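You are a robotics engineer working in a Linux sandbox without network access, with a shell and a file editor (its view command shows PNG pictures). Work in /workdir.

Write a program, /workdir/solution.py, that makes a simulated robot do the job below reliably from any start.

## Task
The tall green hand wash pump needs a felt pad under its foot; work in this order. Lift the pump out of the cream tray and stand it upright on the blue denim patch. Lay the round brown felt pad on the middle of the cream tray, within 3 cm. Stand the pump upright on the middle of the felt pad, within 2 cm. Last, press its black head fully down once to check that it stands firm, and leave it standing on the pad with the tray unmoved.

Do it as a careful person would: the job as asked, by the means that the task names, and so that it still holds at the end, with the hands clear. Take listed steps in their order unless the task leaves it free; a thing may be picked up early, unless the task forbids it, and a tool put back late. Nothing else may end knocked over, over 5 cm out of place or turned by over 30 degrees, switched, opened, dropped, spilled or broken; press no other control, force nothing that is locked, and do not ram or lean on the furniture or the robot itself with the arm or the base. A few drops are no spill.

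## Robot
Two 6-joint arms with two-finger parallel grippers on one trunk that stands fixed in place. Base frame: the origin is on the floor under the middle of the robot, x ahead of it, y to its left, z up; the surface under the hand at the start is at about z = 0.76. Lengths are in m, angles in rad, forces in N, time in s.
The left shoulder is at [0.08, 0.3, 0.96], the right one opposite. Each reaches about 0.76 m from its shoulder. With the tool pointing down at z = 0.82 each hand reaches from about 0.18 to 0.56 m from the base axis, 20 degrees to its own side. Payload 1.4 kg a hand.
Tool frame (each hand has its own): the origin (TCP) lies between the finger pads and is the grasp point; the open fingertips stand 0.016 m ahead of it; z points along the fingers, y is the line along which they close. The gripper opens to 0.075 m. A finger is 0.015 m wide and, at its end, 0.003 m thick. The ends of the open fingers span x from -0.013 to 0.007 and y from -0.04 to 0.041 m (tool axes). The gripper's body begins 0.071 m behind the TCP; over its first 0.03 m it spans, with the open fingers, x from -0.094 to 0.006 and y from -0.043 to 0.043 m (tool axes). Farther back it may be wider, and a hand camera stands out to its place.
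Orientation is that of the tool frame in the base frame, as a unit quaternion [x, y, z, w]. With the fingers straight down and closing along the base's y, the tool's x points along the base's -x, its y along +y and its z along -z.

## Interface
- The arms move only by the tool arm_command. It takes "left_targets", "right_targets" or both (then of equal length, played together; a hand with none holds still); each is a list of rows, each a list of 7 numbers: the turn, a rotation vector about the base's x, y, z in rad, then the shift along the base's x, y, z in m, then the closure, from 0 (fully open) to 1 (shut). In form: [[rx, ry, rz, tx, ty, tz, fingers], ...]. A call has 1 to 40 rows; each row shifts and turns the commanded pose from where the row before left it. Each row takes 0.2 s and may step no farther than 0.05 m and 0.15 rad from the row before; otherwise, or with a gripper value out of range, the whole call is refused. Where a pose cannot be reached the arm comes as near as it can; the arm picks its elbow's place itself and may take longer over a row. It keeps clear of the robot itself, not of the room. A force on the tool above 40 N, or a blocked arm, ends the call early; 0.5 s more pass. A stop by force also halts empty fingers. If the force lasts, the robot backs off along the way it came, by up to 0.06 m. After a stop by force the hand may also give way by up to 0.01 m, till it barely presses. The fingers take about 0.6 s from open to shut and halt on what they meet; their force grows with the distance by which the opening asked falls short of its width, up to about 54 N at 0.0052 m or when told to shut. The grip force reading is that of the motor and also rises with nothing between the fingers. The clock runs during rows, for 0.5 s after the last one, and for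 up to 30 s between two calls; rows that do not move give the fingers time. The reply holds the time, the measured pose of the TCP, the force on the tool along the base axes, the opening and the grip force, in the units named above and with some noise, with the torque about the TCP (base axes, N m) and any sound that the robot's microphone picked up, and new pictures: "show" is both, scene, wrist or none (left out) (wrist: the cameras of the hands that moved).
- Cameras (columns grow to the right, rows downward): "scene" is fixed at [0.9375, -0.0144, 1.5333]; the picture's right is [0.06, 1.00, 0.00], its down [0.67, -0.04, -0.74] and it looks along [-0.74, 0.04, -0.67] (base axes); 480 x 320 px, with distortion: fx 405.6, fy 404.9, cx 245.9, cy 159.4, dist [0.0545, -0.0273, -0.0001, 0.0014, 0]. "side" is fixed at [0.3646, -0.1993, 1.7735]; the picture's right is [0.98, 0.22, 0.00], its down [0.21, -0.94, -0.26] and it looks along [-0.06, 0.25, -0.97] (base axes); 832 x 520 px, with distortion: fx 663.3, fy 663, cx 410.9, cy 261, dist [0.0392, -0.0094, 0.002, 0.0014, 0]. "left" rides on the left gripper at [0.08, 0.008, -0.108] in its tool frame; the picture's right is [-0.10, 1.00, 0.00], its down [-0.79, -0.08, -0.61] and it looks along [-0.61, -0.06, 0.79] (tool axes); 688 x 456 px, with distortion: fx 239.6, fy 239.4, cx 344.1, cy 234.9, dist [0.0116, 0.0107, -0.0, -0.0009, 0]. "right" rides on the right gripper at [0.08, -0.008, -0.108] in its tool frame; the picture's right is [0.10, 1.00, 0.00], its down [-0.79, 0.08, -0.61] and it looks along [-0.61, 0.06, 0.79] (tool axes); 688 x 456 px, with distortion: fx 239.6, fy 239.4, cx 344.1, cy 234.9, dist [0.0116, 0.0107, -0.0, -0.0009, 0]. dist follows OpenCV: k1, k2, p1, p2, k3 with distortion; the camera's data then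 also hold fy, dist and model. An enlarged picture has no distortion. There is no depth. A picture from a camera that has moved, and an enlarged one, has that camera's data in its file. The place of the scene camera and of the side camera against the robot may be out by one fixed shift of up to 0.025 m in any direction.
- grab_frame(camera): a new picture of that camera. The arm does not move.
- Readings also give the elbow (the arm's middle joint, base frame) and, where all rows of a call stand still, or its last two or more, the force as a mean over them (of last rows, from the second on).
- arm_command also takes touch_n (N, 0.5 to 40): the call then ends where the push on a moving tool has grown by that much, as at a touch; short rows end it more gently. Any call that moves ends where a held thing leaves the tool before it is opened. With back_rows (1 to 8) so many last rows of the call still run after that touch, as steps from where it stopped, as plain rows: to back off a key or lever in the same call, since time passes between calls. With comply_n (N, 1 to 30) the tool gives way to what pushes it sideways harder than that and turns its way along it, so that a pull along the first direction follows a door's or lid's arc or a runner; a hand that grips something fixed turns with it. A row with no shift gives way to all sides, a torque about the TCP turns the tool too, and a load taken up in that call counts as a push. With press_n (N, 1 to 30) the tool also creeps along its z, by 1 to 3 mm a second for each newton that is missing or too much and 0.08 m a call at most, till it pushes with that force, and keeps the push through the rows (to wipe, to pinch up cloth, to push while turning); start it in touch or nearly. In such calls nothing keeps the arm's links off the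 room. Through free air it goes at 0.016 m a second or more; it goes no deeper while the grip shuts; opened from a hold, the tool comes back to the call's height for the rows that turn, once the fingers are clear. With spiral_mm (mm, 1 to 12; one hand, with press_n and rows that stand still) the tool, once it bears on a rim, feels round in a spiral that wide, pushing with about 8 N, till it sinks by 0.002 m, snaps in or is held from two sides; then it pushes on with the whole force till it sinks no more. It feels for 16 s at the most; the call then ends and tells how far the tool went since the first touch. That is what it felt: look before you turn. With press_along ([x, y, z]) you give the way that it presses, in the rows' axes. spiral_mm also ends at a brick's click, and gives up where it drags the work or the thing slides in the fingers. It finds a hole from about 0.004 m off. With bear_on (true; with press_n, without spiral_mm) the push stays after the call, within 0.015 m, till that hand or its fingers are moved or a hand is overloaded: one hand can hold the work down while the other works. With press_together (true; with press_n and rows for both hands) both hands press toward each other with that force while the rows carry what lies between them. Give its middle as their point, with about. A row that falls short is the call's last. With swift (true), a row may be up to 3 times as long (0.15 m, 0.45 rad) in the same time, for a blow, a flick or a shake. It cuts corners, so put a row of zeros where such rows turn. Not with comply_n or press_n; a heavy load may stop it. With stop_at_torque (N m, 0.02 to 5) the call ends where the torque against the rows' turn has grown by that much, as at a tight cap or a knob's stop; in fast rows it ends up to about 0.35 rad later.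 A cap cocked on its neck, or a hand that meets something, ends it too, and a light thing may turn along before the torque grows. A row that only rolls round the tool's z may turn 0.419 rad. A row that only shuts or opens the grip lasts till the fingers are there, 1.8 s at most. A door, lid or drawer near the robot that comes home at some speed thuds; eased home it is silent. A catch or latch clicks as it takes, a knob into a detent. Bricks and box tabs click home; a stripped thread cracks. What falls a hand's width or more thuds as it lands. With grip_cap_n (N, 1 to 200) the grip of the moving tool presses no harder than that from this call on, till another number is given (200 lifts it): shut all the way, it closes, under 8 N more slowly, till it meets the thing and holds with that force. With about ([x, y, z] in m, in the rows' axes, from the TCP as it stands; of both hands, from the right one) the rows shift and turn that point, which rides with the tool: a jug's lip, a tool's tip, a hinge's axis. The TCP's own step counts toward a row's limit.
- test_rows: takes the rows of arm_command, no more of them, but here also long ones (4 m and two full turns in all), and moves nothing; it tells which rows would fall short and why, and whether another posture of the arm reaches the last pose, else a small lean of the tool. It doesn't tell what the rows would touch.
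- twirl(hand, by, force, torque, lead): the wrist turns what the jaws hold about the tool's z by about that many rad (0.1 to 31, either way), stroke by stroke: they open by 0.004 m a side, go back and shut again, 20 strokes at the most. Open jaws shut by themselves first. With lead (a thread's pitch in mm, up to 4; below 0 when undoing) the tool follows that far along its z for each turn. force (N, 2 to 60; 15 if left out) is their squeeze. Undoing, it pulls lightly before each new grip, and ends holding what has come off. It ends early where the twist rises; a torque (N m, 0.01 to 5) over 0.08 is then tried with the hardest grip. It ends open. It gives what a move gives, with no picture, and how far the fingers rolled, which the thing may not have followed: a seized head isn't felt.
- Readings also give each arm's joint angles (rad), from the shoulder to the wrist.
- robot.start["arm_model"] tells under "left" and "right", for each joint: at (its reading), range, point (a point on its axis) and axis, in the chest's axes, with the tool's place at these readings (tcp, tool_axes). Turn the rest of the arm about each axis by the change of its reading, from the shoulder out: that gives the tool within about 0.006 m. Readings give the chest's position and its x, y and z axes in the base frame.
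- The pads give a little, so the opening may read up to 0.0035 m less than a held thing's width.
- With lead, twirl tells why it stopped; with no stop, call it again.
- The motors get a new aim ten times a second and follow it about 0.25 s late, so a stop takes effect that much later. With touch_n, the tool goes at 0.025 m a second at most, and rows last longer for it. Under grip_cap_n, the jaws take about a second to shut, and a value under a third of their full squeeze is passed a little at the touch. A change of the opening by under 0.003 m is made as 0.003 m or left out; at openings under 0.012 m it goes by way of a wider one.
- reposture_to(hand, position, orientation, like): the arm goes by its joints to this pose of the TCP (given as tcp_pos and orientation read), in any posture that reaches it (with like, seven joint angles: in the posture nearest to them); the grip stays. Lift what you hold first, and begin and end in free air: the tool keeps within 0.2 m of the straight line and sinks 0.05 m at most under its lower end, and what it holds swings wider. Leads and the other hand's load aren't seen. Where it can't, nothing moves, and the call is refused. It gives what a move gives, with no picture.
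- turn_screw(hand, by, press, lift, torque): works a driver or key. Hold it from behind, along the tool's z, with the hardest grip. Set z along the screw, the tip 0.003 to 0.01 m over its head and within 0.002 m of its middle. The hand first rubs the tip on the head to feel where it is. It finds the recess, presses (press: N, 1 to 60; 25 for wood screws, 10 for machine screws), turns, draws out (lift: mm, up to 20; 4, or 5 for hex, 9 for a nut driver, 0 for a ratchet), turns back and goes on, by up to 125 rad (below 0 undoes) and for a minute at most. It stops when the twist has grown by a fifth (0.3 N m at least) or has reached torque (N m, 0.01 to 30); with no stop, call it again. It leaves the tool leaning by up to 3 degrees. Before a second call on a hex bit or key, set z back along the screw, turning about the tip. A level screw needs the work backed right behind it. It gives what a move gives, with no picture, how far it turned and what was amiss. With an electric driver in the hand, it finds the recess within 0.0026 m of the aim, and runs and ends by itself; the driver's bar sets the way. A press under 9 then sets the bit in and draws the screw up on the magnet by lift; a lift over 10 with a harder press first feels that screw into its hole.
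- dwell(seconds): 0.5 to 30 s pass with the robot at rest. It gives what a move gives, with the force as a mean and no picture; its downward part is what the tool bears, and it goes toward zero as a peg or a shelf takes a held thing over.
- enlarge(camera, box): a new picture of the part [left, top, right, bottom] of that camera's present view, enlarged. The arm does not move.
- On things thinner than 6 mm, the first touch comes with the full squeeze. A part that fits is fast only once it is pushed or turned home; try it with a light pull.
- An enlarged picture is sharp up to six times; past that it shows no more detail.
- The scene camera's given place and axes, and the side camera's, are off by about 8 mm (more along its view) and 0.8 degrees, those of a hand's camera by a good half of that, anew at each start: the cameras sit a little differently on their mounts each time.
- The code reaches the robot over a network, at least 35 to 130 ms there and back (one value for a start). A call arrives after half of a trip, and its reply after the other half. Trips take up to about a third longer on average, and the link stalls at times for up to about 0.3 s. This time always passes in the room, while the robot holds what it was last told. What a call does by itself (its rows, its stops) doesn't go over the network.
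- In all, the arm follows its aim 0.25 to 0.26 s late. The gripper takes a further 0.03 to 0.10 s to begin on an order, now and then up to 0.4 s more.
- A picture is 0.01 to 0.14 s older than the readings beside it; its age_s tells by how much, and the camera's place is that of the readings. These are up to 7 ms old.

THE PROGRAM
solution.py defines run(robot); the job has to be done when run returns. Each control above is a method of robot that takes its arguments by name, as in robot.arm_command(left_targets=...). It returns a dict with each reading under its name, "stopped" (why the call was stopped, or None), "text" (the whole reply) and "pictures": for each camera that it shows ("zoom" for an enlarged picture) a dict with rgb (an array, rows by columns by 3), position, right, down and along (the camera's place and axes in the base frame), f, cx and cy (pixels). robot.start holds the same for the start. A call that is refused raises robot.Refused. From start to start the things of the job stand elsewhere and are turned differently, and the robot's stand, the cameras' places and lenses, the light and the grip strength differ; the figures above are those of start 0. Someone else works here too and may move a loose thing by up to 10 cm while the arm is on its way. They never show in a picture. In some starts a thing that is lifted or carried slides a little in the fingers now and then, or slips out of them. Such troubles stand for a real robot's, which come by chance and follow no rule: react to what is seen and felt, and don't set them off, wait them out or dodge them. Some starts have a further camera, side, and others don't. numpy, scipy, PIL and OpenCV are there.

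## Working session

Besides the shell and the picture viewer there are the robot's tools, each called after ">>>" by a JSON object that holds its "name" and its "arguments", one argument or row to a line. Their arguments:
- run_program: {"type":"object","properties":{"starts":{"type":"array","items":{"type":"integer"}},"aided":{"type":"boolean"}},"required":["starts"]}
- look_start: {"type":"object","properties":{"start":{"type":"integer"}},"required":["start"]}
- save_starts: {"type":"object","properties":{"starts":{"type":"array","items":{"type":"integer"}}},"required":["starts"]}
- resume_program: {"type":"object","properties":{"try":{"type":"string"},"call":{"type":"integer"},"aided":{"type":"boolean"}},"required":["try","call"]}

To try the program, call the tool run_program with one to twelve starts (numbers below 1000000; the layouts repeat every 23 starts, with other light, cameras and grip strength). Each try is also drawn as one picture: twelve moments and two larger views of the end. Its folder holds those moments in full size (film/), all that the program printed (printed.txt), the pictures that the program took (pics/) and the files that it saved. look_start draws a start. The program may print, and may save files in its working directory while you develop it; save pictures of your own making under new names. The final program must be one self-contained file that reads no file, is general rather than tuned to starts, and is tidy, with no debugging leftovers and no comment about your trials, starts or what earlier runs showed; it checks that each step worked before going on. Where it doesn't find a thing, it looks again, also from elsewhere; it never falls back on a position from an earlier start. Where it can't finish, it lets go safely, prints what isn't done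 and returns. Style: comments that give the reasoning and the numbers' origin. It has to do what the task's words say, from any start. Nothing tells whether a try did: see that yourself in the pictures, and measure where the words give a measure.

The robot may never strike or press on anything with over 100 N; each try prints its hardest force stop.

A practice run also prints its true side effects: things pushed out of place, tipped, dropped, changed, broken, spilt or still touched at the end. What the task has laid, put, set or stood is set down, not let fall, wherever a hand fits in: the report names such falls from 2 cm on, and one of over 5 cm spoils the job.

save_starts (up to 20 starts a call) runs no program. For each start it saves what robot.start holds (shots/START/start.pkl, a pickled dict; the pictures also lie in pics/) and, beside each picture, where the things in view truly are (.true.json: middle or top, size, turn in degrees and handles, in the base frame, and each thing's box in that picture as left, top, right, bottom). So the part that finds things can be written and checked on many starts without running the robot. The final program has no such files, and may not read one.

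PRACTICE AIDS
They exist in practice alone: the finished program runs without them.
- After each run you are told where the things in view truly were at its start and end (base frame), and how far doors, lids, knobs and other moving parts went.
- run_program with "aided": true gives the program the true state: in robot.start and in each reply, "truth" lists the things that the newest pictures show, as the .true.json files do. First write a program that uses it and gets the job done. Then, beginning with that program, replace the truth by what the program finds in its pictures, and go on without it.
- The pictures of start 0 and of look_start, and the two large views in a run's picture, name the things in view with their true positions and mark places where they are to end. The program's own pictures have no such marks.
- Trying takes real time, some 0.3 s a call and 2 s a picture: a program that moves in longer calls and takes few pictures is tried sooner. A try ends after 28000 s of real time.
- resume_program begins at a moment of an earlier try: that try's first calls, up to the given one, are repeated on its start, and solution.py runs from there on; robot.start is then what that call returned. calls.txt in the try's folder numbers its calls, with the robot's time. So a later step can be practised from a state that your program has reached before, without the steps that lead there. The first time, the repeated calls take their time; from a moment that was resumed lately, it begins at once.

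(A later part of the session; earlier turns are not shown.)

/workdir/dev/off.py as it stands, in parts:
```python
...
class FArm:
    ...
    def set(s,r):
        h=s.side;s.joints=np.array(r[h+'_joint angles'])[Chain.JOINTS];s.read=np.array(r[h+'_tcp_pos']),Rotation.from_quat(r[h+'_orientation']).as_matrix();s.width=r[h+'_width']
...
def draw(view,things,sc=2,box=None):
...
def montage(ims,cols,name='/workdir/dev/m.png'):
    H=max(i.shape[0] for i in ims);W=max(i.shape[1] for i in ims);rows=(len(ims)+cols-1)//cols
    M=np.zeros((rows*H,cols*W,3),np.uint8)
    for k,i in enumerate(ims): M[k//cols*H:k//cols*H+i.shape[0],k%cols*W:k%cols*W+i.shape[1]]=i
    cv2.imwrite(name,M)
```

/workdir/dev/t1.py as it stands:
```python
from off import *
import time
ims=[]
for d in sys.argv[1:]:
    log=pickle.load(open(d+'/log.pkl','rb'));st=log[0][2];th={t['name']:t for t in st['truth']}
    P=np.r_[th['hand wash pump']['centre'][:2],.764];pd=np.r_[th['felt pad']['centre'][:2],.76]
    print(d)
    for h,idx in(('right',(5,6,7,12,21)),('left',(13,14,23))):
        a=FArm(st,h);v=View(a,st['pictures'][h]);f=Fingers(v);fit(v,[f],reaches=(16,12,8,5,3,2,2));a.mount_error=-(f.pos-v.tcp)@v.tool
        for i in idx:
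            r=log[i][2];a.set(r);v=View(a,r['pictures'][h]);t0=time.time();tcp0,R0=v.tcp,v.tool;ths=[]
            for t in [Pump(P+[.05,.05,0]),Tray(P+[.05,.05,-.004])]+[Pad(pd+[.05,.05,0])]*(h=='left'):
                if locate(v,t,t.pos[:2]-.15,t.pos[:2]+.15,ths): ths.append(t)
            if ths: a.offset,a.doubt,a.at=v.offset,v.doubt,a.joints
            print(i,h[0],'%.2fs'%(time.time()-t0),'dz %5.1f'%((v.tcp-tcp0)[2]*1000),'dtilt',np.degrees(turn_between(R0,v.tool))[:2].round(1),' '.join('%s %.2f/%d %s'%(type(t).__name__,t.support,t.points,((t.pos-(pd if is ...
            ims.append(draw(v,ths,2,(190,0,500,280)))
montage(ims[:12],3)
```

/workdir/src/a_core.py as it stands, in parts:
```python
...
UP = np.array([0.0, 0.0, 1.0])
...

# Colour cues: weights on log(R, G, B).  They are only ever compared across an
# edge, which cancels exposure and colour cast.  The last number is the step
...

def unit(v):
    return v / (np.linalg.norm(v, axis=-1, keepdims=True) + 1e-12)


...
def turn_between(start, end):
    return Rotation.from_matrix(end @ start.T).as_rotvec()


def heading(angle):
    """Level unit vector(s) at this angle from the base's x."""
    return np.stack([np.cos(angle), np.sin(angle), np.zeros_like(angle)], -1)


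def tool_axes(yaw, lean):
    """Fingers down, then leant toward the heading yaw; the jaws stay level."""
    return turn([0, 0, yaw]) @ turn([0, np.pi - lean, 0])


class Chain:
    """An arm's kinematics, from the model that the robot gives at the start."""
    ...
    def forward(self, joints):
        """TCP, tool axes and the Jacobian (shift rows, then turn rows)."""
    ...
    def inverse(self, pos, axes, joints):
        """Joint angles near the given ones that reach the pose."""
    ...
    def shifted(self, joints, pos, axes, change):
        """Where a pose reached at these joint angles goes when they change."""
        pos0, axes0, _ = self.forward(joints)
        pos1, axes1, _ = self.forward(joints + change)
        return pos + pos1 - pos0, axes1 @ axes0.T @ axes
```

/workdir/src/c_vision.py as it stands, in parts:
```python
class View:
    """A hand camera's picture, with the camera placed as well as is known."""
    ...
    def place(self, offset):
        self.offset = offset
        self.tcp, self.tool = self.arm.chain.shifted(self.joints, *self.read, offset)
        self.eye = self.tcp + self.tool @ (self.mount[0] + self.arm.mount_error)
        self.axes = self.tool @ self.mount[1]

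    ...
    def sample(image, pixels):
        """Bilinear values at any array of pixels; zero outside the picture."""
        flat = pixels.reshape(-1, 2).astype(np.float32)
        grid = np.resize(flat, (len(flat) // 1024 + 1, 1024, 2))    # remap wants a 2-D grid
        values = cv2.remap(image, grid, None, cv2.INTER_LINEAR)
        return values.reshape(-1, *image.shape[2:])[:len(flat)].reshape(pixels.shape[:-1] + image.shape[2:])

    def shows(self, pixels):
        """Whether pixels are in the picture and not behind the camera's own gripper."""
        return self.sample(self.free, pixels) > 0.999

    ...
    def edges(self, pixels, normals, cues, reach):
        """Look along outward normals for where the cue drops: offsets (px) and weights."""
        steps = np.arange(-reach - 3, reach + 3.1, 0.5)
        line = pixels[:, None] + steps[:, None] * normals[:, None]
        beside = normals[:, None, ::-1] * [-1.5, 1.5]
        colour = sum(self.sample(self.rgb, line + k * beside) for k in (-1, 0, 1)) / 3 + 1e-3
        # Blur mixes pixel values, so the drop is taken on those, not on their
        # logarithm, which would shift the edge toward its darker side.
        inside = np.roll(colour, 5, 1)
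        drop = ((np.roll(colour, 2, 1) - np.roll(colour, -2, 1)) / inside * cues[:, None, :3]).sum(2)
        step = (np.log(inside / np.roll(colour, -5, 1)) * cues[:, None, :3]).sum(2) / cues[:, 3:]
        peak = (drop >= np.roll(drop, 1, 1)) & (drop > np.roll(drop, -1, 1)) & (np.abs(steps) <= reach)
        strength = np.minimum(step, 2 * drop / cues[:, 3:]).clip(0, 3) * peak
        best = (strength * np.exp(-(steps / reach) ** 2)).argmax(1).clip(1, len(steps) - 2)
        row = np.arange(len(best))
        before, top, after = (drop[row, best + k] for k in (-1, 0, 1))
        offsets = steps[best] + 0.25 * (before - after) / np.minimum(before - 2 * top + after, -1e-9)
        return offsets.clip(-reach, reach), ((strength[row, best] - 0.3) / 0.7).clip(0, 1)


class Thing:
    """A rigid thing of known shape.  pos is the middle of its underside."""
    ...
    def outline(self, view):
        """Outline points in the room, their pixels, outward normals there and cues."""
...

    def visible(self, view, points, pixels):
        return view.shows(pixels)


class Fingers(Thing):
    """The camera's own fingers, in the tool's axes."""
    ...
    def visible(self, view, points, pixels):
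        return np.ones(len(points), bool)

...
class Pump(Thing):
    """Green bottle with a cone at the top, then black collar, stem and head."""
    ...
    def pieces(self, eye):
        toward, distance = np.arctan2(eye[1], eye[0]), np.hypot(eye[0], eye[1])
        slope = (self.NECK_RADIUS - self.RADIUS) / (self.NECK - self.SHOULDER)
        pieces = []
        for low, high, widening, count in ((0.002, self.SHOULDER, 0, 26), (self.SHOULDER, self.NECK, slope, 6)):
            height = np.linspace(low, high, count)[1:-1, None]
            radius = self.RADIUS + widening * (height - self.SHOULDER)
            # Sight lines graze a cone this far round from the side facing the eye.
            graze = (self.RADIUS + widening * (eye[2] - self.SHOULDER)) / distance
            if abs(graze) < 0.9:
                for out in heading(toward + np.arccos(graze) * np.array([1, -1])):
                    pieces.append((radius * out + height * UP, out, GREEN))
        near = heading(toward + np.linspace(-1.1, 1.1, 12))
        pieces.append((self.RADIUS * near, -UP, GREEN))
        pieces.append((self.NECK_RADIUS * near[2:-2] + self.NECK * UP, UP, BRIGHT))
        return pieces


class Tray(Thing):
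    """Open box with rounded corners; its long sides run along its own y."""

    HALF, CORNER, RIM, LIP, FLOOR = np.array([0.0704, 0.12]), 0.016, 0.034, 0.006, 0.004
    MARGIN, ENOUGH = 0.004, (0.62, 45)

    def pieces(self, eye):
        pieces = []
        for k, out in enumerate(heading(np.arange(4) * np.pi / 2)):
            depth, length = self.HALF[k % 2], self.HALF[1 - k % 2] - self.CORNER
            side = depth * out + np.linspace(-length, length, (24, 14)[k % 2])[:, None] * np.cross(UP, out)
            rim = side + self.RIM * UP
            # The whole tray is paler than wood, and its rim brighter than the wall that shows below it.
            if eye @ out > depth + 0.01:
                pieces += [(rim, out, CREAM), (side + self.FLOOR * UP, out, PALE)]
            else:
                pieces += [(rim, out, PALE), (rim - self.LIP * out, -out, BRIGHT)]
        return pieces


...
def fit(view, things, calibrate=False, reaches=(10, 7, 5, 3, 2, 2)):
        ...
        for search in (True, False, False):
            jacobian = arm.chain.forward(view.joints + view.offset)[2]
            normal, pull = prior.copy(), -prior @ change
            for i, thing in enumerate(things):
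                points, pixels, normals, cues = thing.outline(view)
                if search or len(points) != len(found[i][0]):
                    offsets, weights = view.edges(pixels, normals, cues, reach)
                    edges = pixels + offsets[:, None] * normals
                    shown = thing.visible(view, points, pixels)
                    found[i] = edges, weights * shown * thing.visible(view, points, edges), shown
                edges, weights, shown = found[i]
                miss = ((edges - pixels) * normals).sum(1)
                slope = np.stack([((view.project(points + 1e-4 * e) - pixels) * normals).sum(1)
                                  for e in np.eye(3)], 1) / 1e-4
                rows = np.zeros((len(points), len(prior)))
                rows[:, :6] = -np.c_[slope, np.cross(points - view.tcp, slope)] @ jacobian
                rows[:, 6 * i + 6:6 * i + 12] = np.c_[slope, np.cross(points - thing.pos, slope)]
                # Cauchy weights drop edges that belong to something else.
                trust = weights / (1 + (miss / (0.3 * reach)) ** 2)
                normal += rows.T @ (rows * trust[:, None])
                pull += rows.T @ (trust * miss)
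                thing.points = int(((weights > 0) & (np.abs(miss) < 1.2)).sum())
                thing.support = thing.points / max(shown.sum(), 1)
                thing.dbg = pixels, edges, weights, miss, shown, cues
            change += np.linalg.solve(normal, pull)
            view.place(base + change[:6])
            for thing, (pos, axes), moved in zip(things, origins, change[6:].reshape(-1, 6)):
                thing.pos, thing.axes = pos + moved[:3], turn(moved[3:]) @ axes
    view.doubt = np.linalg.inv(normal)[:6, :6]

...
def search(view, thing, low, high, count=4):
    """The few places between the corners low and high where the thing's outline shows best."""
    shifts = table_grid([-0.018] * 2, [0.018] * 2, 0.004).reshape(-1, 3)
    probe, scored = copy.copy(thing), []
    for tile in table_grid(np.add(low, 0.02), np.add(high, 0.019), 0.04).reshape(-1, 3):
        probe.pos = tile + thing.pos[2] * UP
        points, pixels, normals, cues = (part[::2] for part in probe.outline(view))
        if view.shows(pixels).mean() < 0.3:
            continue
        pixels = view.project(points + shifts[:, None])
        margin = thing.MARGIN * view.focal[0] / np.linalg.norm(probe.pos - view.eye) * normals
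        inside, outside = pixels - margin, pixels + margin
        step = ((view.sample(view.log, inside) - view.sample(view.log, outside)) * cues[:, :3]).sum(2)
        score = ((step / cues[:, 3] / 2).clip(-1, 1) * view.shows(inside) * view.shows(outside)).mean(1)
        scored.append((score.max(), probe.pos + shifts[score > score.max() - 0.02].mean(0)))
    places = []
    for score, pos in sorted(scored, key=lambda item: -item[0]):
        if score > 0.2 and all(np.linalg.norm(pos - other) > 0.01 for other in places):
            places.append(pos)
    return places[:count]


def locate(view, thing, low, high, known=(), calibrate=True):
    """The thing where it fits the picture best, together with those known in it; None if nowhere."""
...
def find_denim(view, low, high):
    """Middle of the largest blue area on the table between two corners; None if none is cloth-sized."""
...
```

```bash
cd /workdir/dev; cat > t4.py <<'E'
from off import *
ims=[]
for s,h,i in((0,'right',7),(13,'left',14),(1,'left',13),(17,'right',12),(0,'left',23),(22,'left',23)):
    log=pickle.load(open(f'../runs/004_start{s}/log.pkl','rb'));st=log[0][2];th={t['name']:t for t in st['truth']}
    P=np.r_[th['hand wash pump']['centre'][:2],.764]
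    a=FArm(st,h);v=View(a,st['pictures'][h]);f=Fingers(v);fit(v,[f],reaches=(16,12,8,5,3,2,2));a.mount_error=-(f.pos-v.tcp)@v.tool
    r=log[i][2];a.set(r);v=View(a,r['pictures'][h])
    pump=Pump(P);locate(v,pump,P[:2]-.08,P[:2]+.08);o=v.offset
    tray=Tray([*pump.pos[:2],.76]);c2=search(v,tray,pump.pos[:2]-.1,pump.pos[:2]+.2);print(s,h,i)
    for c in c2+[tray.pos]:
        t=copy.copy(tray);t.pos=c;p=copy.copy(pump);v.place(o);fit(v,[p,t],True);print('   ',((c-pump.pos)*1000).round()[:2],'->',((t.pos-p.pos)*1000).round()[:2],'%.2f'%t.support,t.points,p.points)
    ims.append(draw(v,[t],2,(150,0,460,280)))
montage(ims,3)
E
python3 t4.py
```

```text
0 right 7
    [-2. -6.] -> [1. 0.] 0.79 113 71
    [ -2. -44.] -> [  1. -46.] 0.52 62 71
    [-2. 22.] -> [ 2. 22.] 0.59 88 70
    [ -2. -72.] -> [  0. -76.] 0.54 57 71
    [0. 0.] -> [1. 0.] 0.79 113 71
13 left 14
    [ 2. 10.] -> [ 1. 10.] 0.62 95 62
    [ 2. 32.] -> [ 1. 26.] 0.59 89 61
    [ 2. 64.] -> [ 2. 55.] 0.58 80 62
    [  2. -30.] -> [ -1. -28.] 0.56 85 61
    [0. 0.] -> [0. 0.] 0.70 107 62
1 left 13
    [-6.  0.] -> [-1.  1.] 0.59 76 66
    [-70.  -6.] -> [-68.   0.] 0.44 61 66
    [-70. -22.] -> [-68.  -9.] 0.51 70 65
    [ -6. -24.] -> [-1. -7.] 0.71 90 69
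    [0. 0.] -> [-1.  1.] 0.59 76 66
17 right 12
    [ 42. 202.] -> [ 31. 165.] 0.26 40 10
    [0. 0.] -> [36. 60.] 0.28 40 17
0 left 23
    [-2. -2.] -> [ 1. -1.] 0.56 60 57
    [ -2. -22.] -> [  2. -21.] 0.53 54 57
    [-2. 36.] -> [ 1. 32.] 0.40 48 55
    [-2. 90.] -> [-0. 91.] 0.34 47 55
    [0. 0.] -> [ 1. -1.] 0.56 60 57
22 left 23
    [  2. -10.] -> [  1. -18.] 0.45 33 31
    [ 92. 190.] -> [ 95. 194.] 0.34 44 30
    [ 2. 86.] -> [ 2. 88.] 0.33 26 31
    [ 2. 38.] -> [ 5. 23.] 0.39 31 25
    [0. 0.] -> [ 2. -0.] 0.49 37 31
```

View /workdir/dev/m.png

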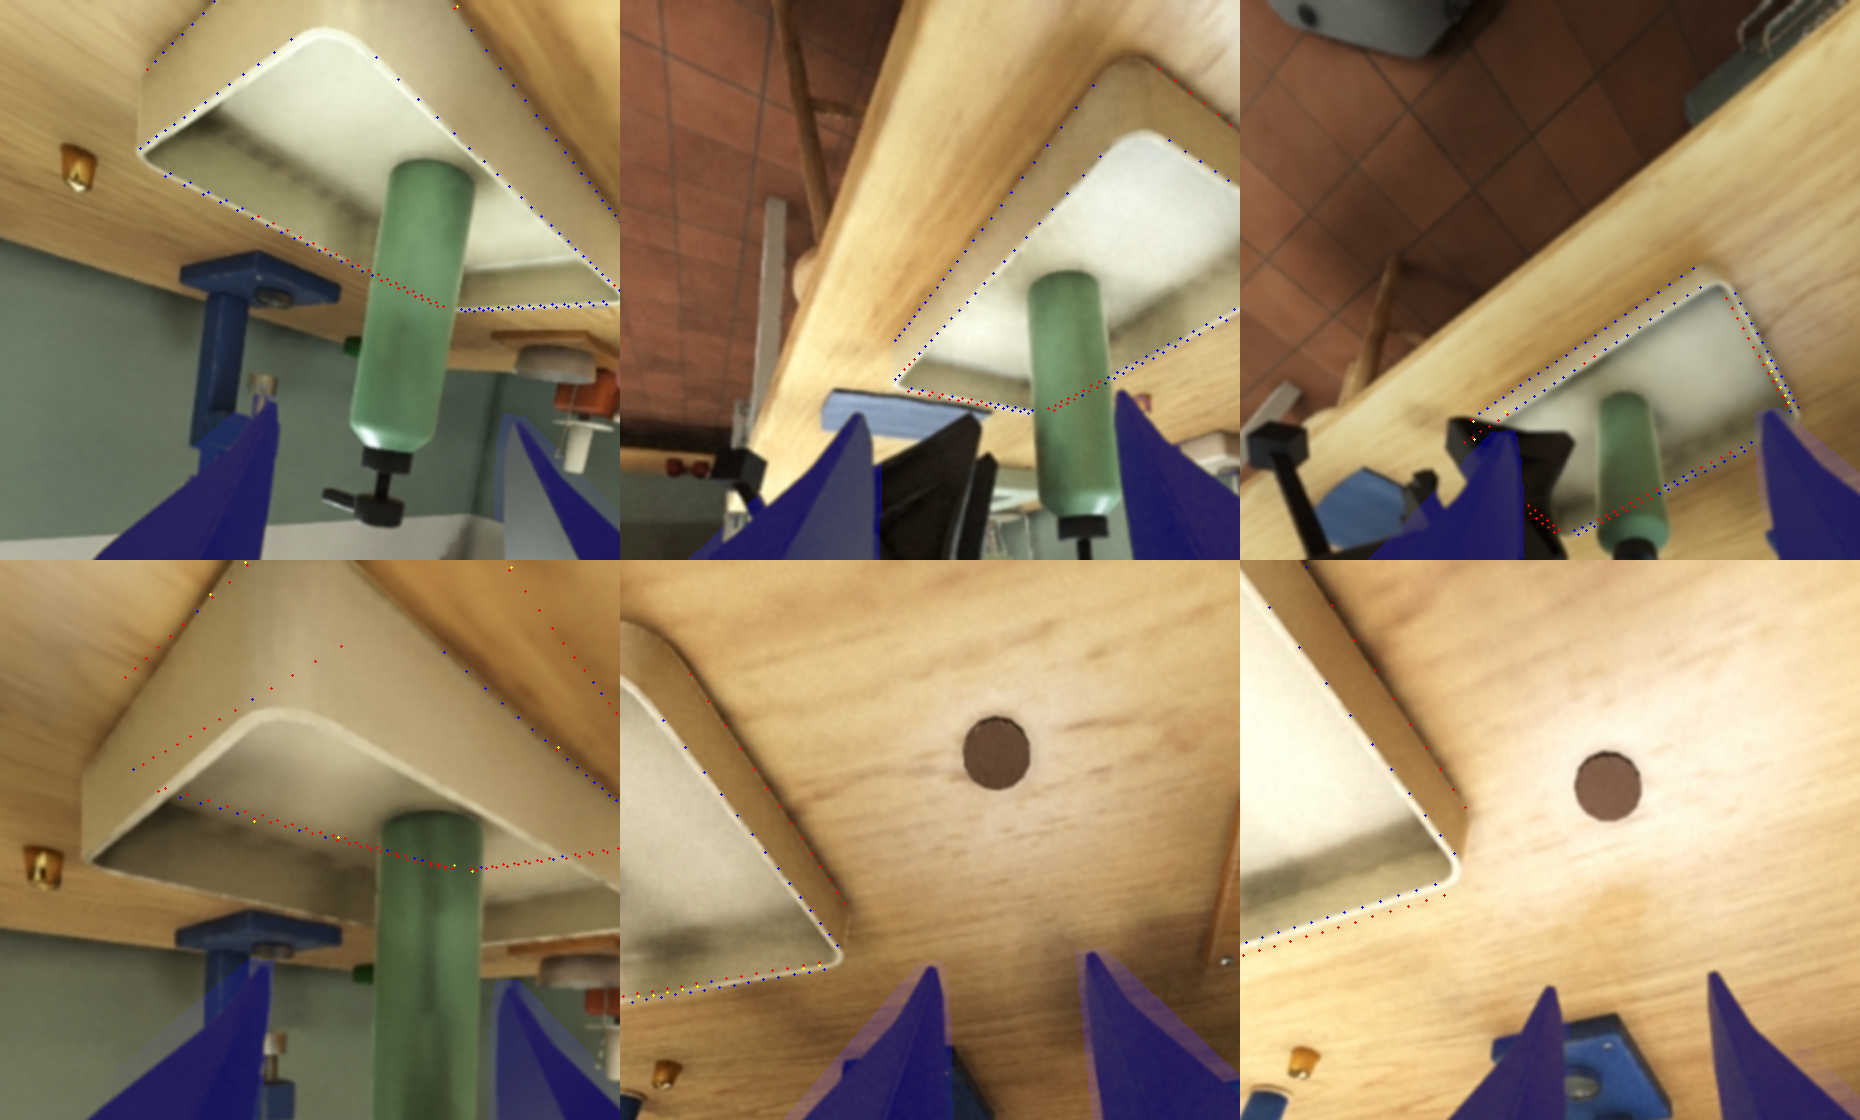

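```bash
cd /workdir/src; python3 - <<'E'
s=open('a_core.py').read()
a=s.index("# Colour cues");b=s.index("def unit")
s=s[:a]+'''# Colour cues: weights on log(R, G, B), only ever compared across an edge, which
# cancels exposure and colour cast.  Then the step that counts as a full edge
# (about half of what the thing shows against wood) and how much the edge counts.
GREEN = np.array([-1.0, 1.5, -0.5, 0.15, 1.0])
PALE = np.array([-1.0, 0.0, 1.0, 0.10, 1.0])
CREAM = np.array([-0.4, 0.0, 1.0, 0.10, 1.0])
BRIGHT = np.array([0.33, 0.33, 0.33, 0.12, 1.0])
DARK = np.array([-0.33, -0.33, -0.33, 0.25, 1.0])
FAINT = np.array([1, 1, 1, 1, 0.3])     # factor for an edge that doesn't show from everywhere


'''+s[b:]
open('a_core.py','w').write(s)
s=open('c_vision.py').read()
s=s.replace("cues[:, 3:]","cues[:, 3:4]")
s=s.replace("pieces += [(rim, out, CREAM), (side + self.FLOOR * UP, out, PALE)]","pieces += [(rim, out, CREAM), (side + self.FLOOR * UP, out, PALE * FAINT)]")
s=s.replace("(rim - self.LIP * out, -out, BRIGHT)]","(rim - self.WALL * (out + UP / 2), -out, BRIGHT * FAINT)]")
s=s.replace("RIM, LIP, FLOOR = np.array([0.0704, 0.12]), 0.016, 0.034, 0.006, 0.004","RIM, WALL, FLOOR = np.array([0.0704, 0.12]), 0.016, 0.034, 0.003, 0.004")
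s=s.replace("(24, 14)[k % 2]","20")
s=s.replace('''        return pieces


class Pad''','''        return pieces

    def visible(self, view, pixels):
        # Where the outline is green or nearly black, the pump or the other hand is in front.
        shown = view.shows(pixels)
        if not shown.any():
            return shown
        colour = view.sample(view.log, pixels)
        colour = colour - np.median(colour[shown], 0)
        return shown & (colour @ GREEN[:3] < 0.18) & (colour @ DARK[:3] < 0.9)


class Pad''')
s=s.replace("def visible(self, view, points, pixels)","def visible(self, view, pixels)").replace("return np.ones(len(points), bool)","return np.ones(len(pixels), bool)")
s=s.replace('''                    shown = thing.visible(view, points, pixels)
                    found[i] = edges, weights * shown * thing.visible(view, points, edges), shown''','''                    shown = thing.visible(view, pixels) * cues[:, 4]
                    found[i] = edges, weights * shown * thing.visible(view, edges), shown''')
s=s.replace("thing.points = int(((weights > 0) & (np.abs(miss) < 1.2)).sum())","thing.points = shown[(weights > 0) & (np.abs(miss) < 1.2)].sum()")
s=s.replace('''        score = ((step / cues[:, 3] / 2).clip(-1, 1) * view.shows(inside) * view.shows(outside)).mean(1)''','''        score = (step / cues[:, 3] / 2).clip(-1, 1) * view.shows(inside) * view.shows(outside)
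        score = score @ cues[:, 4] / cues[:, 4].sum()''')
s=s.replace("MARGIN, ENOUGH = 0.004, (0.62, 45)","MARGIN, ENOUGH = 0.004, (0.65, 30)")
open('c_vision.py','w').write(s)
E
cd ../dev;  python3 t1.py ../runs/004_start{0,22,8,13,1,17} | sed 's/dtilt//; s/Pump/P/; s/Tray/T/'
```

```text
../runs/004_start0
5 r 0.61s dz  -2.9  [-4.3 -0.8] P 0.95/72 [  3. -10.] T 0.89/71 [  4. -11.]
6 r 0.57s dz  -2.0  [-0.8 -0.4] P 1.00/76 [ 2. -9.] T 0.85/77 [ 3. -9.]
7 r 0.61s dz  -0.8  [-0.4 -0.1] P 0.93/71 [  1. -11.] T 0.96/87 [  1. -11.]
12 r 0.56s dz  -0.2  [0.  0.2] P 0.92/70 [ -2. -10.] T 0.91/82 [-1. -9.]
21 r 0.58s dz   3.3  [ 0.5 -0.7] P 0.89/68 [  4. -13.] T 0.85/66 [  5. -13.]
13 l 0.95s dz   1.6  [-0.1 -1.2] P 0.91/69 [ 9. -3.] T 0.83/62 [ 9. -7.] Pad 1.00/32 [ 2. -0.]
14 l 0.83s dz  -4.6  [ 1.2 -0.3] P 1.00/62 [1. 2.] T 0.85/80 [2. 2.]
23 l 0.88s dz   2.7  [0.5 0.2] P 0.86/54 [-4.  9.] T 0.67/38 [-9.  8.] Pad 1.00/32 [-3.  7.]
../runs/004_start22
5 r 0.55s dz   3.1  [ 0. -0.] P 0.97/74 [ 8. 15.]
6 r 0.51s dz  -7.5  [-0.7  1.8] P 1.00/76 [-4.  2.] T 0.86/83 [-5.  2.]
7 r 0.53s dz  -1.0  [0.1 0.2] P 0.91/69 [-5.  1.] T 0.94/88 [-6.  0.]
12 r 0.50s dz  -0.5  [ 0. -0.] P 0.83/63 [-5.  2.] T 0.92/86 [-6.  2.]
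21 r 0.50s dz   0.8  [ 0.1 -0.1] P 0.80/61 [-3. -2.] T 0.88/53 [-2. -4.]
13 l 0.81s dz   0.4  [1.  0.4] P 0.97/74 [-2.  0.] T 0.74/55 [-2.  1.] Pad 1.00/32 [-2.  2.]
14 l 0.86s dz  -2.0  [0.2 0. ] P 1.00/60 [-3.  1.] T 0.78/74 [-2.  1.] Pad 1.00/32 [-3.  2.]
23 l 0.68s dz   4.1  [ 0.2 -0.4] P 0.79/31 [-3. -0.] T 0.93/41 [-2. -0.] Pad 1.00/32 [-1.  1.]
../runs/004_start8
5 r 0.60s dz  -0.2  [ 3.2 -0.8] P 1.00/76 [6. 6.] T 0.87/72 [18.  5.]
6 r 0.56s dz  -0.6  [-0.2 -0.2] P 1.00/76 [8. 8.] T 0.95/89 [7. 8.]
7 r 0.65s dz  -0.1  [-0.2 -0.1] P 0.95/72 [8. 9.] T 0.91/63 [7. 9.]
12 r 0.61s dz  -0.7  [-0.   0.1] P 0.89/68 [9. 8.] T 0.88/58 [9. 8.]
21 r 0.59s dz   3.8  [ 0.4 -0.5] P 0.96/73 [12.  5.] T 0.84/73 [12.  4.]
13 l 0.96s dz  -0.2  [2.6 3.2] P 0.96/73 [-13.  -1.] T 0.77/46 [-4. -0.] Pad 1.00/32 [-11.   2.]
14 l 0.85s dz  -2.1  [-0.3  0.7] P 0.94/63 [-16.   3.] T 0.81/74 [-16.   3.]
23 l 0.83s dz   2.3  [-0.3 -0.1] P 0.91/64 [-19.   3.] T 0.85/55 [-18.   2.] Pad 1.00/32 [-18.   3.]
../runs/004_start13
5 r 0.52s dz  -1.8  [-3.   1.8] P 0.99/75 [-14.   1.] T 0.85/62 [-14.   0.]
6 r 0.51s dz  -1.3  [0.3 0.3] P 1.00/76 [-12.  -2.] T 0.90/84 [-12.  -2.]
7 r 0.53s dz  -1.3  [-0.1  0.2] P 0.89/68 [-13.  -3.] T 0.95/87 [-13.  -3.]
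12 r 0.55s dz   0.0  [0.  0.1] P 0.89/68 [-15.  -2.] T 0.92/83 [-15.  -2.]
21 r 0.50s dz   1.7  [ 0.3 -0.4] P 0.87/66 [-11.  -4.] T 0.85/48 [-10.  -4.]
13 l 0.74s dz   1.0  [ 0.6 -1.1] P 0.96/73 [ 5. -9.] Pad 1.00/32 [12. -2.]
14 l 0.93s dz  -4.0  [-0.4  2.2] P 0.98/62 [2. 2.] T 0.75/71 [2. 2.]
23 l 0.86s dz   2.3  [-0.2  0.1] P 1.00/29 [-3. -0.] T 0.92/79 [-3.  0.] Pad 1.00/32 [-2.  1.]
../runs/004_start1
5 r 0.58s dz  -1.1  [-2.4 -1.6] P 0.89/68 [25.  8.] T 0.69/48 [32.  2.]
6 r 0.61s dz -10.8  [-2.5  2.3] P 1.00/76 [-3. -7.] T 0.87/71 [-4. -7.]
7 r 0.64s dz  -1.1  [-0.9  0. ] P 0.95/72 [-9. -9.] T 0.90/81 [ -9. -10.]
12 r 0.62s dz   0.4  [-0.1  0.1] P 0.89/68 [-10. -10.] T 0.86/75 [-10. -10.]
21 r 0.54s dz   2.0  [ 0.1 -0.3] P 0.93/71 [ -8. -13.] T 0.85/59 [ -7. -13.]
13 l 0.86s dz   3.8  [ 2.8 -1.3] P 0.91/69 [18. -5.] T 0.77/52 [25.  0.] Pad 1.00/32 [13.  1.]
14 l 0.64s dz  -9.6  [0.5 2.7] P 0.99/68 [-2. 11.] T 0.85/79 [-3. 11.]
23 l 0.89s dz   2.4  [-0.6  0.4] P 0.93/62 [-7. 10.] T 0.87/56 [-6. 10.] Pad 1.00/32 [-11.   9.]
../runs/004_start17
5 r 0.57s dz  -4.1  [-4.1  4.1] P 0.97/74 [-24.  11.] T 0.68/45 [-14.  11.]
6 r 0.54s dz  -1.7  [0.9 1.2] P 1.00/76 [-20.   5.] T 0.85/73 [-20.   5.]
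7 r 0.54s dz  -0.9  [0.1 0.3] P 0.92/70 [-21.   3.] T 0.90/85 [-21.   3.]
12 r 0.55s dz  -0.0  [-0.  0.] P 0.93/71 [-24.   5.]
21 r 0.61s dz   2.0  [ 0.3 -0.5] P 0.87/66 [-22.   1.] T 0.89/68 [-20.   2.]
13 l 0.96s dz   0.8  [ 1.1 -1.4] P 0.93/71 [8. 6.] T 0.69/51 [-4.  7.] Pad 1.00/32 [6. 8.]
14 l 0.81s dz  -0.9  [-0.1 -0. ] P 0.95/61 [8. 6.] T 0.92/87 [7. 6.]
23 l 0.96s dz   2.5  [-0.7 -0. ] P 0.93/65 [1. 5.] T 0.87/57 [2. 4.] Pad 1.00/32 [2. 5.]
```

```bash
cd /workdir/src; cat > b_arm.py <<'E'
class Arm:
    """One arm: what it reads, how that differs from the truth, and how to place it exactly."""

    # Friction holds each joint at least this far (rad) behind its command.
    PLAY = np.array([0.003, 0.007, 0.007, 0.006, 0.004, 0.004])
    # The tool truly lies 2 to 6 degrees from its reading, mostly owing to the wrist joints.
    UNCALIBRATED = np.diag(np.radians([1, 1, 1, 3, 3, 3]) ** 2)

    def __init__(self, robot, side):
        self.robot, self.side, self.chain = robot, side, Chain(robot.start, side)
        self.closure = 0.0
        self.play = np.zeros(6)             # +1 or -1: the way each joint last moved
        self.mount_error = np.zeros(3)      # true less given place of the camera, in the tool's axes
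        self.take_readings(robot.start)
        self.offset = np.zeros(6)           # true less read joint angles
        self.doubt, self.calibrated_at = self.UNCALIBRATED, self.joints

    def take_readings(self, reply):
        self.joints = np.array(reply[self.side + "_joint angles"])[Chain.JOINTS]
        self.read = (np.array(reply[self.side + "_tcp_pos"]),
                     Rotation.from_quat(reply[self.side + "_orientation"]).as_matrix())
        self.width = reply[self.side + "_width"]

    @property
    def pose(self):
        return self.chain.shifted(self.joints, *self.read, self.offset)

    @property
    def pos(self):
        return self.pose[0]

    def doubt_at(self, joints):
        """Covariance of the offsets; they drift by about half a degree per radian of travel."""
        travel = min(np.abs(joints - self.calibrated_at).max(), 1.0)
        return self.doubt + np.eye(6) * (0.001 ** 2 + (0.01 * travel) ** 2)

    def adopt(self, view):
        self.offset, self.doubt, self.calibrated_at = view.offset, view.doubt, view.joints

    def view(self):
        return View(self, self.robot.grab_frame(camera=self.side)["pictures"][self.side])

    def bearing(self, point):
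        """Heading from the shoulder to a point: along it the arm reaches farthest."""
        x, y, _ = point - self.chain.points[0]
        return np.arctan2(y, x)

    def spare(self, pos, axes):
        """Room (rad) that the joints have left at a pose; negative if it is out of reach."""
        joints = self.chain.inverse(pos, axes, self.joints + self.offset)
        reached = np.linalg.norm(self.chain.forward(joints)[0] - pos) < 0.001
        return self.chain.spare(joints - self.offset) if reached else -1.0

    def send(self, steps, **options):
        rows = [[*map(float, step), float(self.closure)] for step in steps]
        reply = self.robot.arm_command(**{self.side + "_targets": rows}, **options)
        self.take_readings(reply)
        return reply["stopped"]

    def open_to(self, width):
        self.closure = 1 - width / 0.075
        self.send(np.zeros((2, 6)))

    def shut(self, force):
        self.closure = 1.0
        self.send(np.zeros((4, 6)), grip_cap_n=force)

    def move(self, pos, axes, pace=0.035):
        """One straight, eased move to a true pose, at most pace metres a row.

        Rows shift the command, not the tool, so whatever the command already
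        leads by (sag, load) is kept, and repeating a move removes the rest.
        """
        true = self.joints + self.offset
        (now, now_axes), (model, model_axes, _) = self.pose, self.chain.forward(true)
        change = self.chain.inverse(pos + model - now, axes @ now_axes.T @ model_axes, true) - true
        # A joint that reverses must first cross its play.
        arriving = np.linalg.lstsq(self.chain.forward(true + change)[2],
                                   np.r_[pos - now, turn_between(now_axes, axes)], rcond=None)[0]
        play = np.where(np.abs(change) > 0.0015, np.sign(arriving), self.play)
        end, end_axes = self.chain.shifted(self.joints, *self.read, change + self.PLAY * (play - self.play))
        self.play = play
        swing, shift = turn_between(self.read[1], end_axes), end - self.read[0]
        count = min(38, 1 + int(1.5 * max(np.linalg.norm(shift), np.linalg.norm(swing) / 3.5) / pace))
        time = np.linspace(0, 1, count + 1)
        shares = np.r_[np.diff(time * time * (3 - 2 * time)), 0]
        return self.send(np.outer(shares, np.r_[swing, shift]))

    def go(self, pos, axes, within=0.008, pace=0.035):
        """Move to a true pose and correct until the tool is within this distance of it."""
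        for _ in range(8):
            stopped = self.move(pos, axes, pace)
            now, now_axes = self.pose
            if stopped or (np.linalg.norm(pos - now) < within
                           and np.linalg.norm(turn_between(now_axes, axes)) < 0.01 + 3 * within):
                return stopped

    def touch_down(self, pos, axes, push):
        """Sink above pos until the tool has stopped following its command by push metres.

        The force reading is mostly friction at these loads, but the arm is a
        soft spring, so the travel that it refuses measures the push.
        """
        refused = 0.0
        while refused < push and self.pos[2] > pos[2] - 0.02:
            before = self.pos[2]
            step = max(0.003, before - pos[2] - 0.003)
            if self.move(np.r_[pos[:2], before - step], axes, 0.01):
                break
            sunk = before - self.pos[2]
            refused = 0.0 if sunk > 0.6 * step else refused + step - sunk
        return refused >= push
E
cat > d_job.py <<'E'
WORK_AREA = np.array([0.29, -0.42]), np.array([0.70, 0.48])
TIP = np.array([0.003, 0.0, 0.016])
HOLD_HEIGHT, HOLD_LEAN = 0.105, np.radians(60)
WATCH_LEAN = np.radians(35)


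class Job:
    def __init__(self, robot):
        self.robot, self.left, self.right = robot, Arm(robot, "left"), Arm(robot, "right")
        middle = np.r_[np.mean(WORK_AREA, 0), TABLE]
        self.pump, self.tray, self.pad = Pump(middle + Tray.FLOOR * UP), Tray(middle), Pad(middle)
        self.denim = None

    # ---- seeing

    def look(self, arm, *things, anywhere=False):
        """Take a picture and find the things afresh; each may have been moved by 0.1 m."""
        view, found = arm.view(), []
        for thing in things:
            area = WORK_AREA if anywhere else (thing.pos[:2] - 0.12, thing.pos[:2] + 0.12)
            if locate(view, thing, *area, found):
                found.append(thing)
        if found:
            arm.adopt(view)
        return view, found

    def watch(self, arm, point, back=0.17, height=0.95):
        yaw = arm.bearing(point)
        arm.go(np.r_[(point - back * heading(yaw))[:2], height], tool_axes(yaw, WATCH_LEAN))

    def survey(self):
        first = {}
        for arm in (self.left, self.right):
            view = View(arm, self.robot.start["pictures"][arm.side])
            fingers = Fingers(view)
            fit(view, [fingers], reaches=(16, 12, 8, 5, 3, 2, 2))
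            arm.mount_error = (view.tcp - fingers.pos) @ view.tool
            first[arm] = view
        middle = np.r_[np.mean(WORK_AREA, 0), TABLE] + [0, 0.02, 0]
        self.watch(self.left, middle, 0.23, 0.98)
        self.look(self.left, self.pump, self.tray, self.pad, anywhere=True)
        self.watch(self.left, self.tray.pos, 0.2, 0.96)
        self.look(self.left, self.pump, self.tray, self.pad)
        self.right.go(self.right.pos + 0.08 * UP - [0.05, 0, 0], self.right.pose[1], 0.02)
        self.watch(self.right, self.pump.pos, 0.16)
        self.look(self.right, self.pump, self.tray)
        first[self.right].place(self.right.offset)
        self.denim = find_denim(first[self.right], *WORK_AREA)[0]

    def grasp_pump(self):
        arm = self.right
        for back, rise in ((0.11, 0.03), (0.055, 0.0), (0.0, 0.0)):
            yaw = arm.bearing(self.pump.pos)
            arm.go(self.pump.pos + (HOLD_HEIGHT + rise) * UP - back * heading(yaw), tool_axes(yaw, HOLD_LEAN),
                   0.002 + back / 20, 0.02)
            self.look(arm, self.pump)
        arm.go(self.pump.pos + HOLD_HEIGHT * UP, tool_axes(yaw, HOLD_LEAN), 0.002)
        arm.shut(30)
        self.pump.slack = np.array(Thing.LOOSE)
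        self.see_in_hand(self.pump.pos, self.pump.axes)

    def see_in_hand(self, pos=None, axes=None):
        view = self.right.view()
        if pos is None:
            pos, axes = view.tcp + view.tool @ self.held[0], view.tool @ self.held[1]
        pump = Pump(pos, axes, (0.004, 0.004, 0.01, 0.05, 0.05, 0.05))
        fit(view, [pump], reaches=(16, 12, 8, 5, 3, 2, 2))
        self.held = (pump.pos - view.tcp) @ view.tool, view.tool.T @ pump.axes

    def holding_pose(self, foot):
        axes = tool_axes(self.right.bearing(foot), HOLD_LEAN)
        return foot - axes @ self.held[0], axes

    def carry(self, goal):
        arm = self.right
        foot = arm.pos + arm.pose[1] @ self.held[0]
        high = TABLE + Tray.RIM + 0.02
        arm.go(*self.holding_pose(np.r_[foot[:2], high]), 0.004, 0.012)
        self.see_in_hand()
        arm.go(*self.holding_pose(np.r_[goal[:2], high]), 0.004, 0.02)
        self.see_in_hand()

    def spy(self):
        """The held pump as the left camera sees it."""
        view = self.left.view()
        tcp, tool = self.right.pose
        pump = Pump(tcp + tool @ self.held[0], tool @ self.held[1], (0.03, 0.03, 0.004, 0.03, 0.03, 0.03))
        locate(view, pump, pump.pos[:2] - 0.05, pump.pos[:2] + 0.05, calibrate=False)
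        return view, pump

    def let_go(self):
        arm = self.right
        self.pump = Pump(arm.pos + arm.pose[1] @ self.held[0])
        arm.open_to(0.075)
        pos, axes = arm.pose
        yaw = arm.bearing(pos)
        arm.go(pos - 0.05 * heading(yaw), axes, 0.01, 0.015)
        arm.go(pos - 0.11 * heading(yaw) + 0.03 * UP, axes)

    def pump_to_denim(self):
        arm = self.right
        self.grasp_pump()
        self.carry(self.denim)
        foot = self.denim.copy()
        arm.go(*self.holding_pose(foot + 0.012 * UP), 0.003, 0.012)
        self.watch(self.left, self.denim, 0.24, 0.97)
        view, pump = self.spy()
        seen = find_denim(view, foot[:2] - 0.2, foot[:2] + 0.2)
        print("denim", seen, pump.pos)
        arm.touch_down(*self.holding_pose(foot), 0.012)
        self.let_go()
        self.pump.pos[2] = TABLE + 0.004
        self.look(arm, self.pump)

    def lay_pad(self):
        arm = self.left
        yaw, lean = arm.bearing(self.pad.pos), np.radians(25)
        axes = tool_axes(yaw, lean)
        arm.go(self.pad.pos + 0.14 * UP - 0.03 * heading(yaw), axes)
        arm.open_to(0.044)
        self.look(arm, self.pad, self.tray)
        for rise in (0.06, 0.015):
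            arm.go(self.pad.pos + rise * UP - axes @ TIP, axes, 0.002, 0.02)
            self.look(arm, self.pad)
        arm.touch_down(self.pad.pos - axes @ TIP, axes, 0.006)
        arm.view()
        arm.shut(10)
        arm.view()
        arm.go(arm.pos + 0.06 * UP, axes, 0.005, 0.015)
        arm.view()
        goal = self.tray.pos + Tray.FLOOR * UP
        axes = tool_axes(arm.bearing(goal), lean)
        arm.go(goal + 0.06 * UP - axes @ TIP, axes, 0.005, 0.02)
        self.look(arm, self.tray)
        goal = self.tray.pos + Tray.FLOOR * UP
        arm.go(goal + 0.012 * UP - axes @ TIP, axes, 0.002, 0.02)
        arm.touch_down(goal - axes @ TIP, axes, 0.005)
        arm.open_to(0.05)
        arm.go(goal + 0.06 * UP - axes @ TIP, axes, 0.005, 0.015)
        self.pad = Pad(goal)
        arm.open_to(0.075)
        self.watch(arm, goal)
        self.look(arm, self.pad, self.tray)

    def pump_to_pad(self):
        arm = self.right
        self.grasp_pump()
        foot = self.pad.pos + Pad.HEIGHT * UP
        self.carry(foot)
        top = foot.copy()
        for rise in (0.015, 0.006):
            arm.go(*self.holding_pose(foot + rise * UP), 0.0015, 0.012)
            view, pump = self.spy()
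            own = arm.pos + arm.pose[1] @ self.held[0]
            foot[:2] = (own + top - pump.pos)[:2]
            print("spy", (pump.pos - top) * 1000, (pump.pos - own) * 1000, pump.axes[:, 2])
        arm.touch_down(*self.holding_pose(foot), 0.012)
        view, pump = self.spy()
        print("spy", (pump.pos - top) * 1000, pump.axes[:, 2])
        self.let_go()
        self.pump.pos[2] = top[2]
        self.look(arm, self.pump, self.tray)

    def press(self):
        arm = self.right
        yaw = arm.bearing(self.pump.pos)
        axes = tool_axes(yaw, HOLD_LEAN)
        arm.shut(30)
        for back, rise in ((0.08, 0.03), (0.0, 0.02), (0.0, 0.006)):
            head = self.pump.pos + Pump.TOP * UP
            arm.go(head + rise * UP - back * heading(yaw) - axes @ TIP, axes, 0.002, 0.02)
            self.look(arm, self.pump)
        aim = self.pump.pos + Pump.TOP * UP - axes @ TIP
        for i in range(16):
            if arm.move(np.r_[aim[:2], arm.pos[2] - 0.004], axes):
                break
            if i % 2:
                arm.view()
        for i in range(20):
            arm.move(np.r_[aim[:2], arm.pos[2] + 0.005], axes)
            if arm.pos[2] > aim[2] + 0.01:
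                break
        arm.go(aim + 0.03 * UP - 0.1 * heading(yaw), axes)
        self.look(arm, self.pump)


def run(robot):
    job = Job(robot)
    job.survey()
    job.pump_to_denim()
    job.lay_pad()
    job.pump_to_pad()
    job.press()
E
cat > /workdir/dev/hook.py <<'E'


# ======== development hooks ========
import pickle as _pk, traceback as _tb, sys as _sys, os as _os
np.set_printoptions(precision=1, suppress=True, linewidth=220)
_L = []; _F = None; _N = [0]; _TR = {}
def _w(*a): print(*a, file=_F); _F.flush()
class _R:
    def __init__(s, r): s.r = r; s.start = r.start; s.Refused = r.Refused; s.n = 0; s.last = r.start; s.tr(r.start)
    def tr(s, r):
        for t in r.get('truth') or []: _TR[t['name']] = t
    def __getattr__(s, name):
        def f(**k):
            r = getattr(s.r, name)(**k); s.n += 1; _N[0] = s.n; s.tr(r)
            if 'time' in r: s.last = r
            if r.get('stopped'): _w('   !! STOPPED', r['stopped'])
            for key in r:
                if 'sound' in key or 'short' in key or 'hear' in key: _w('   !!', key, r[key])
            if name == 'grab_frame':
                tt = [(n, _TR[m]) for n, m in (('pump', 'hand wash pump'), ('pad', 'felt pad'), ('head', 'hand wash pump head')) if any(t['name'] == m for t in r.get('truth') or [])]
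                _w(s.n, 'PIC', k['camera'], ' '.join('%s %s %s' % (n, t['centre'] if n != 'head' else '', t.get('tilt', t.get('now'))) for n, t in tt))
            _L.append((name, k, {a: b for a, b in r.items() if a != 'pictures'}))
            return r
        return f
def _draw(view, things, sc=2):
    im = np.clip(view.rgb - 12, 0, 255).astype(np.uint8)[..., ::-1].copy()
    im = cv2.resize(im, None, fx=sc, fy=sc, interpolation=cv2.INTER_CUBIC)
    T = lambda a: tuple(np.clip((a + .5) * sc - .5, -99, 9999).round().astype(int).tolist())
    for t in things:
        _, px, n, cues = t.outline(view); o, w = view.edges(px, n, cues, 2); sh = t.visible(view, px)
        for a, oo, ww, s in zip(px, o, w, sh):
            if s: cv2.circle(im, T(a), 1, (255, 0, 0) if ww > 0 and abs(oo) < 1.2 else (0, 0, 255), -1)
    return im
_move = Arm.move
def _move2(s, pos, axes, *a, **k):
    p0 = s.pos; r = _move(s, pos, axes, *a, **k); p, R = s.pose; l = s.robot.last
    _w(_N[0], s.side[0], 'mv', ((pos - p0) * 1000), 'at', p * 1000, 'err', (p - pos) * 1000, np.degrees(turn_between(axes, R)), 'F', np.array(l[s.side + '_contact_force']), 'w %.1f' % (s.width * 1000))
    return r
Arm.move = _move2
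_send = Arm.send
def _send2(s, steps, *a, **k):
    r = _send(s, steps, *a, **k)
    if not np.any(steps): _w(_N[0], s.side[0], 'grip', '%.2f' % s.closure, 'w %.1f' % (s.width * 1000), s.robot.last[s.side + '_grip_force'], 'at', s.pos * 1000)
    return r
Arm.send = _send2
_V = []
_vinit = View.__init__
def _vinit2(s, arm, pic):
    _vinit(s, arm, pic); s.n = _N[0]; s.things = {}; s.tcp0, s.tool0 = s.tcp, s.tool
    s.rec = dict(n=s.n, side=arm.side, pic={**pic, 'rgb': cv2.imencode('.png', np.asarray(pic['rgb']))[1]}, arm={k: copy.deepcopy(v) for k, v in vars(arm).items() if k not in ('robot', 'chain')}, truth=copy.deepcopy(_TR), calls=[])
    _flush(); _V.append(s); _RECS.append(s.rec)
_RECS = []
def _flush():
    while len(_V) > 0:
        v = _V.pop(0); im = _draw(v, list(v.things.values())); cv2.putText(im, '%d %s' % (v.n, v.arm.side), (310, 24), 0, .8, (0, 255, 255), 2)
        cv2.imwrite('v%03d%s.jpg' % (v.n, v.arm.side[0]), im)
View.__init__ = _vinit2
def _desc(t): return '%s %.2f/%d %s tilt %s' % (type(t).__name__, t.support, t.points, t.pos * 1000, np.degrees(t.axes[:2, 2]))
_depth = [0]
_locate = locate
def locate(view, thing, *a, **k):
    view.rec['calls'].append(('locate', type(thing).__name__, dict(vars(thing)), [x for x in a[:2]], view.offset))
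    _depth[0] += 1; p0 = thing.pos.copy()
    try: r = _locate(view, thing, *a, **k)
    finally: _depth[0] -= 1
    if r: view.things[type(thing).__name__] = copy.copy(thing)
    _w('     locate', _desc(thing) if r else type(thing).__name__ + ' NOT FOUND', 'moved', (thing.pos - p0) * 1000, 'dtcp', (view.tcp - view.tcp0) * 1000, np.degrees(turn_between(view.tool0, view.tool)))
    return r
_fit = fit
def fit(view, things, *a, **k):
    p0 = things[0].pos.copy()
    if not _depth[0]: view.rec['calls'].append(('fit', type(things[0]).__name__, dict(vars(things[0])), [], view.offset))
    r = _fit(view, things, *a, **k)
    if not _depth[0]:
        for t in things: view.things[type(t).__name__] = copy.copy(t); _w('     fit', _desc(t), 'moved', (t.pos - p0) * 1000)
    return r
for _n, _f in list(vars(Job).items()):
    if callable(_f) and not _n.startswith('_') and _n not in ('look', 'holding_pose', 'spy', 'see_in_hand') and not isinstance(_f, staticmethod):
        def _mk(n, f):
            def g(*a, **k):
                if n not in getattr(Job, 'QUIET', ()): _w('==', n)
                return f(*a, **k)
            return g
        setattr(Job, _n, _mk(_n, _f))
_print = print
_run = run
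def run(robot):
    global _F, print
    _F = open('trace.txt', 'w')
    def print(*a, **k):
        if 'file' not in k: _print('   >>', *a, file=_F)
        if 'file' in k or str(a[0])[:1].isupper(): _print(*a, **k)
    r = _R(robot)
    try: _run(r)
    except Exception: _print(_tb.format_exc()[-900:]); _w(_tb.format_exc())
    finally:
        _flush(); _pk.dump(dict(log=_L, views=_RECS, start={k: v for k, v in robot.start.items() if k != 'pictures'}), open('log.pkl', 'wb'))
        _print('calls', r.n, 'pics', len(_RECS), 'time', r.last['time'])
E
cat > /workdir/build.sh <<'E'
#!/bin/bash
cd /workdir
python3 - "$@" <<'P'
import sys
parts=[open(f'src/{f}.py').read().rstrip('\n') for f in ('a_core','b_arm','c_vision','d_job')]
s='\n\n\n'.join(parts)+'\n'
if 'final' not in sys.argv: s+=open('dev/hook.py').read()
open('solution.py','w').write(s);compile(s,'solution.py','exec');print(s.count('\n'),'lines')
P
E
chmod +x /workdir/build.sh; sed -i '/thing.dbg = /d' /workdir/src/c_vision.py; /workdir/build.sh
```

```text
812 lines
```

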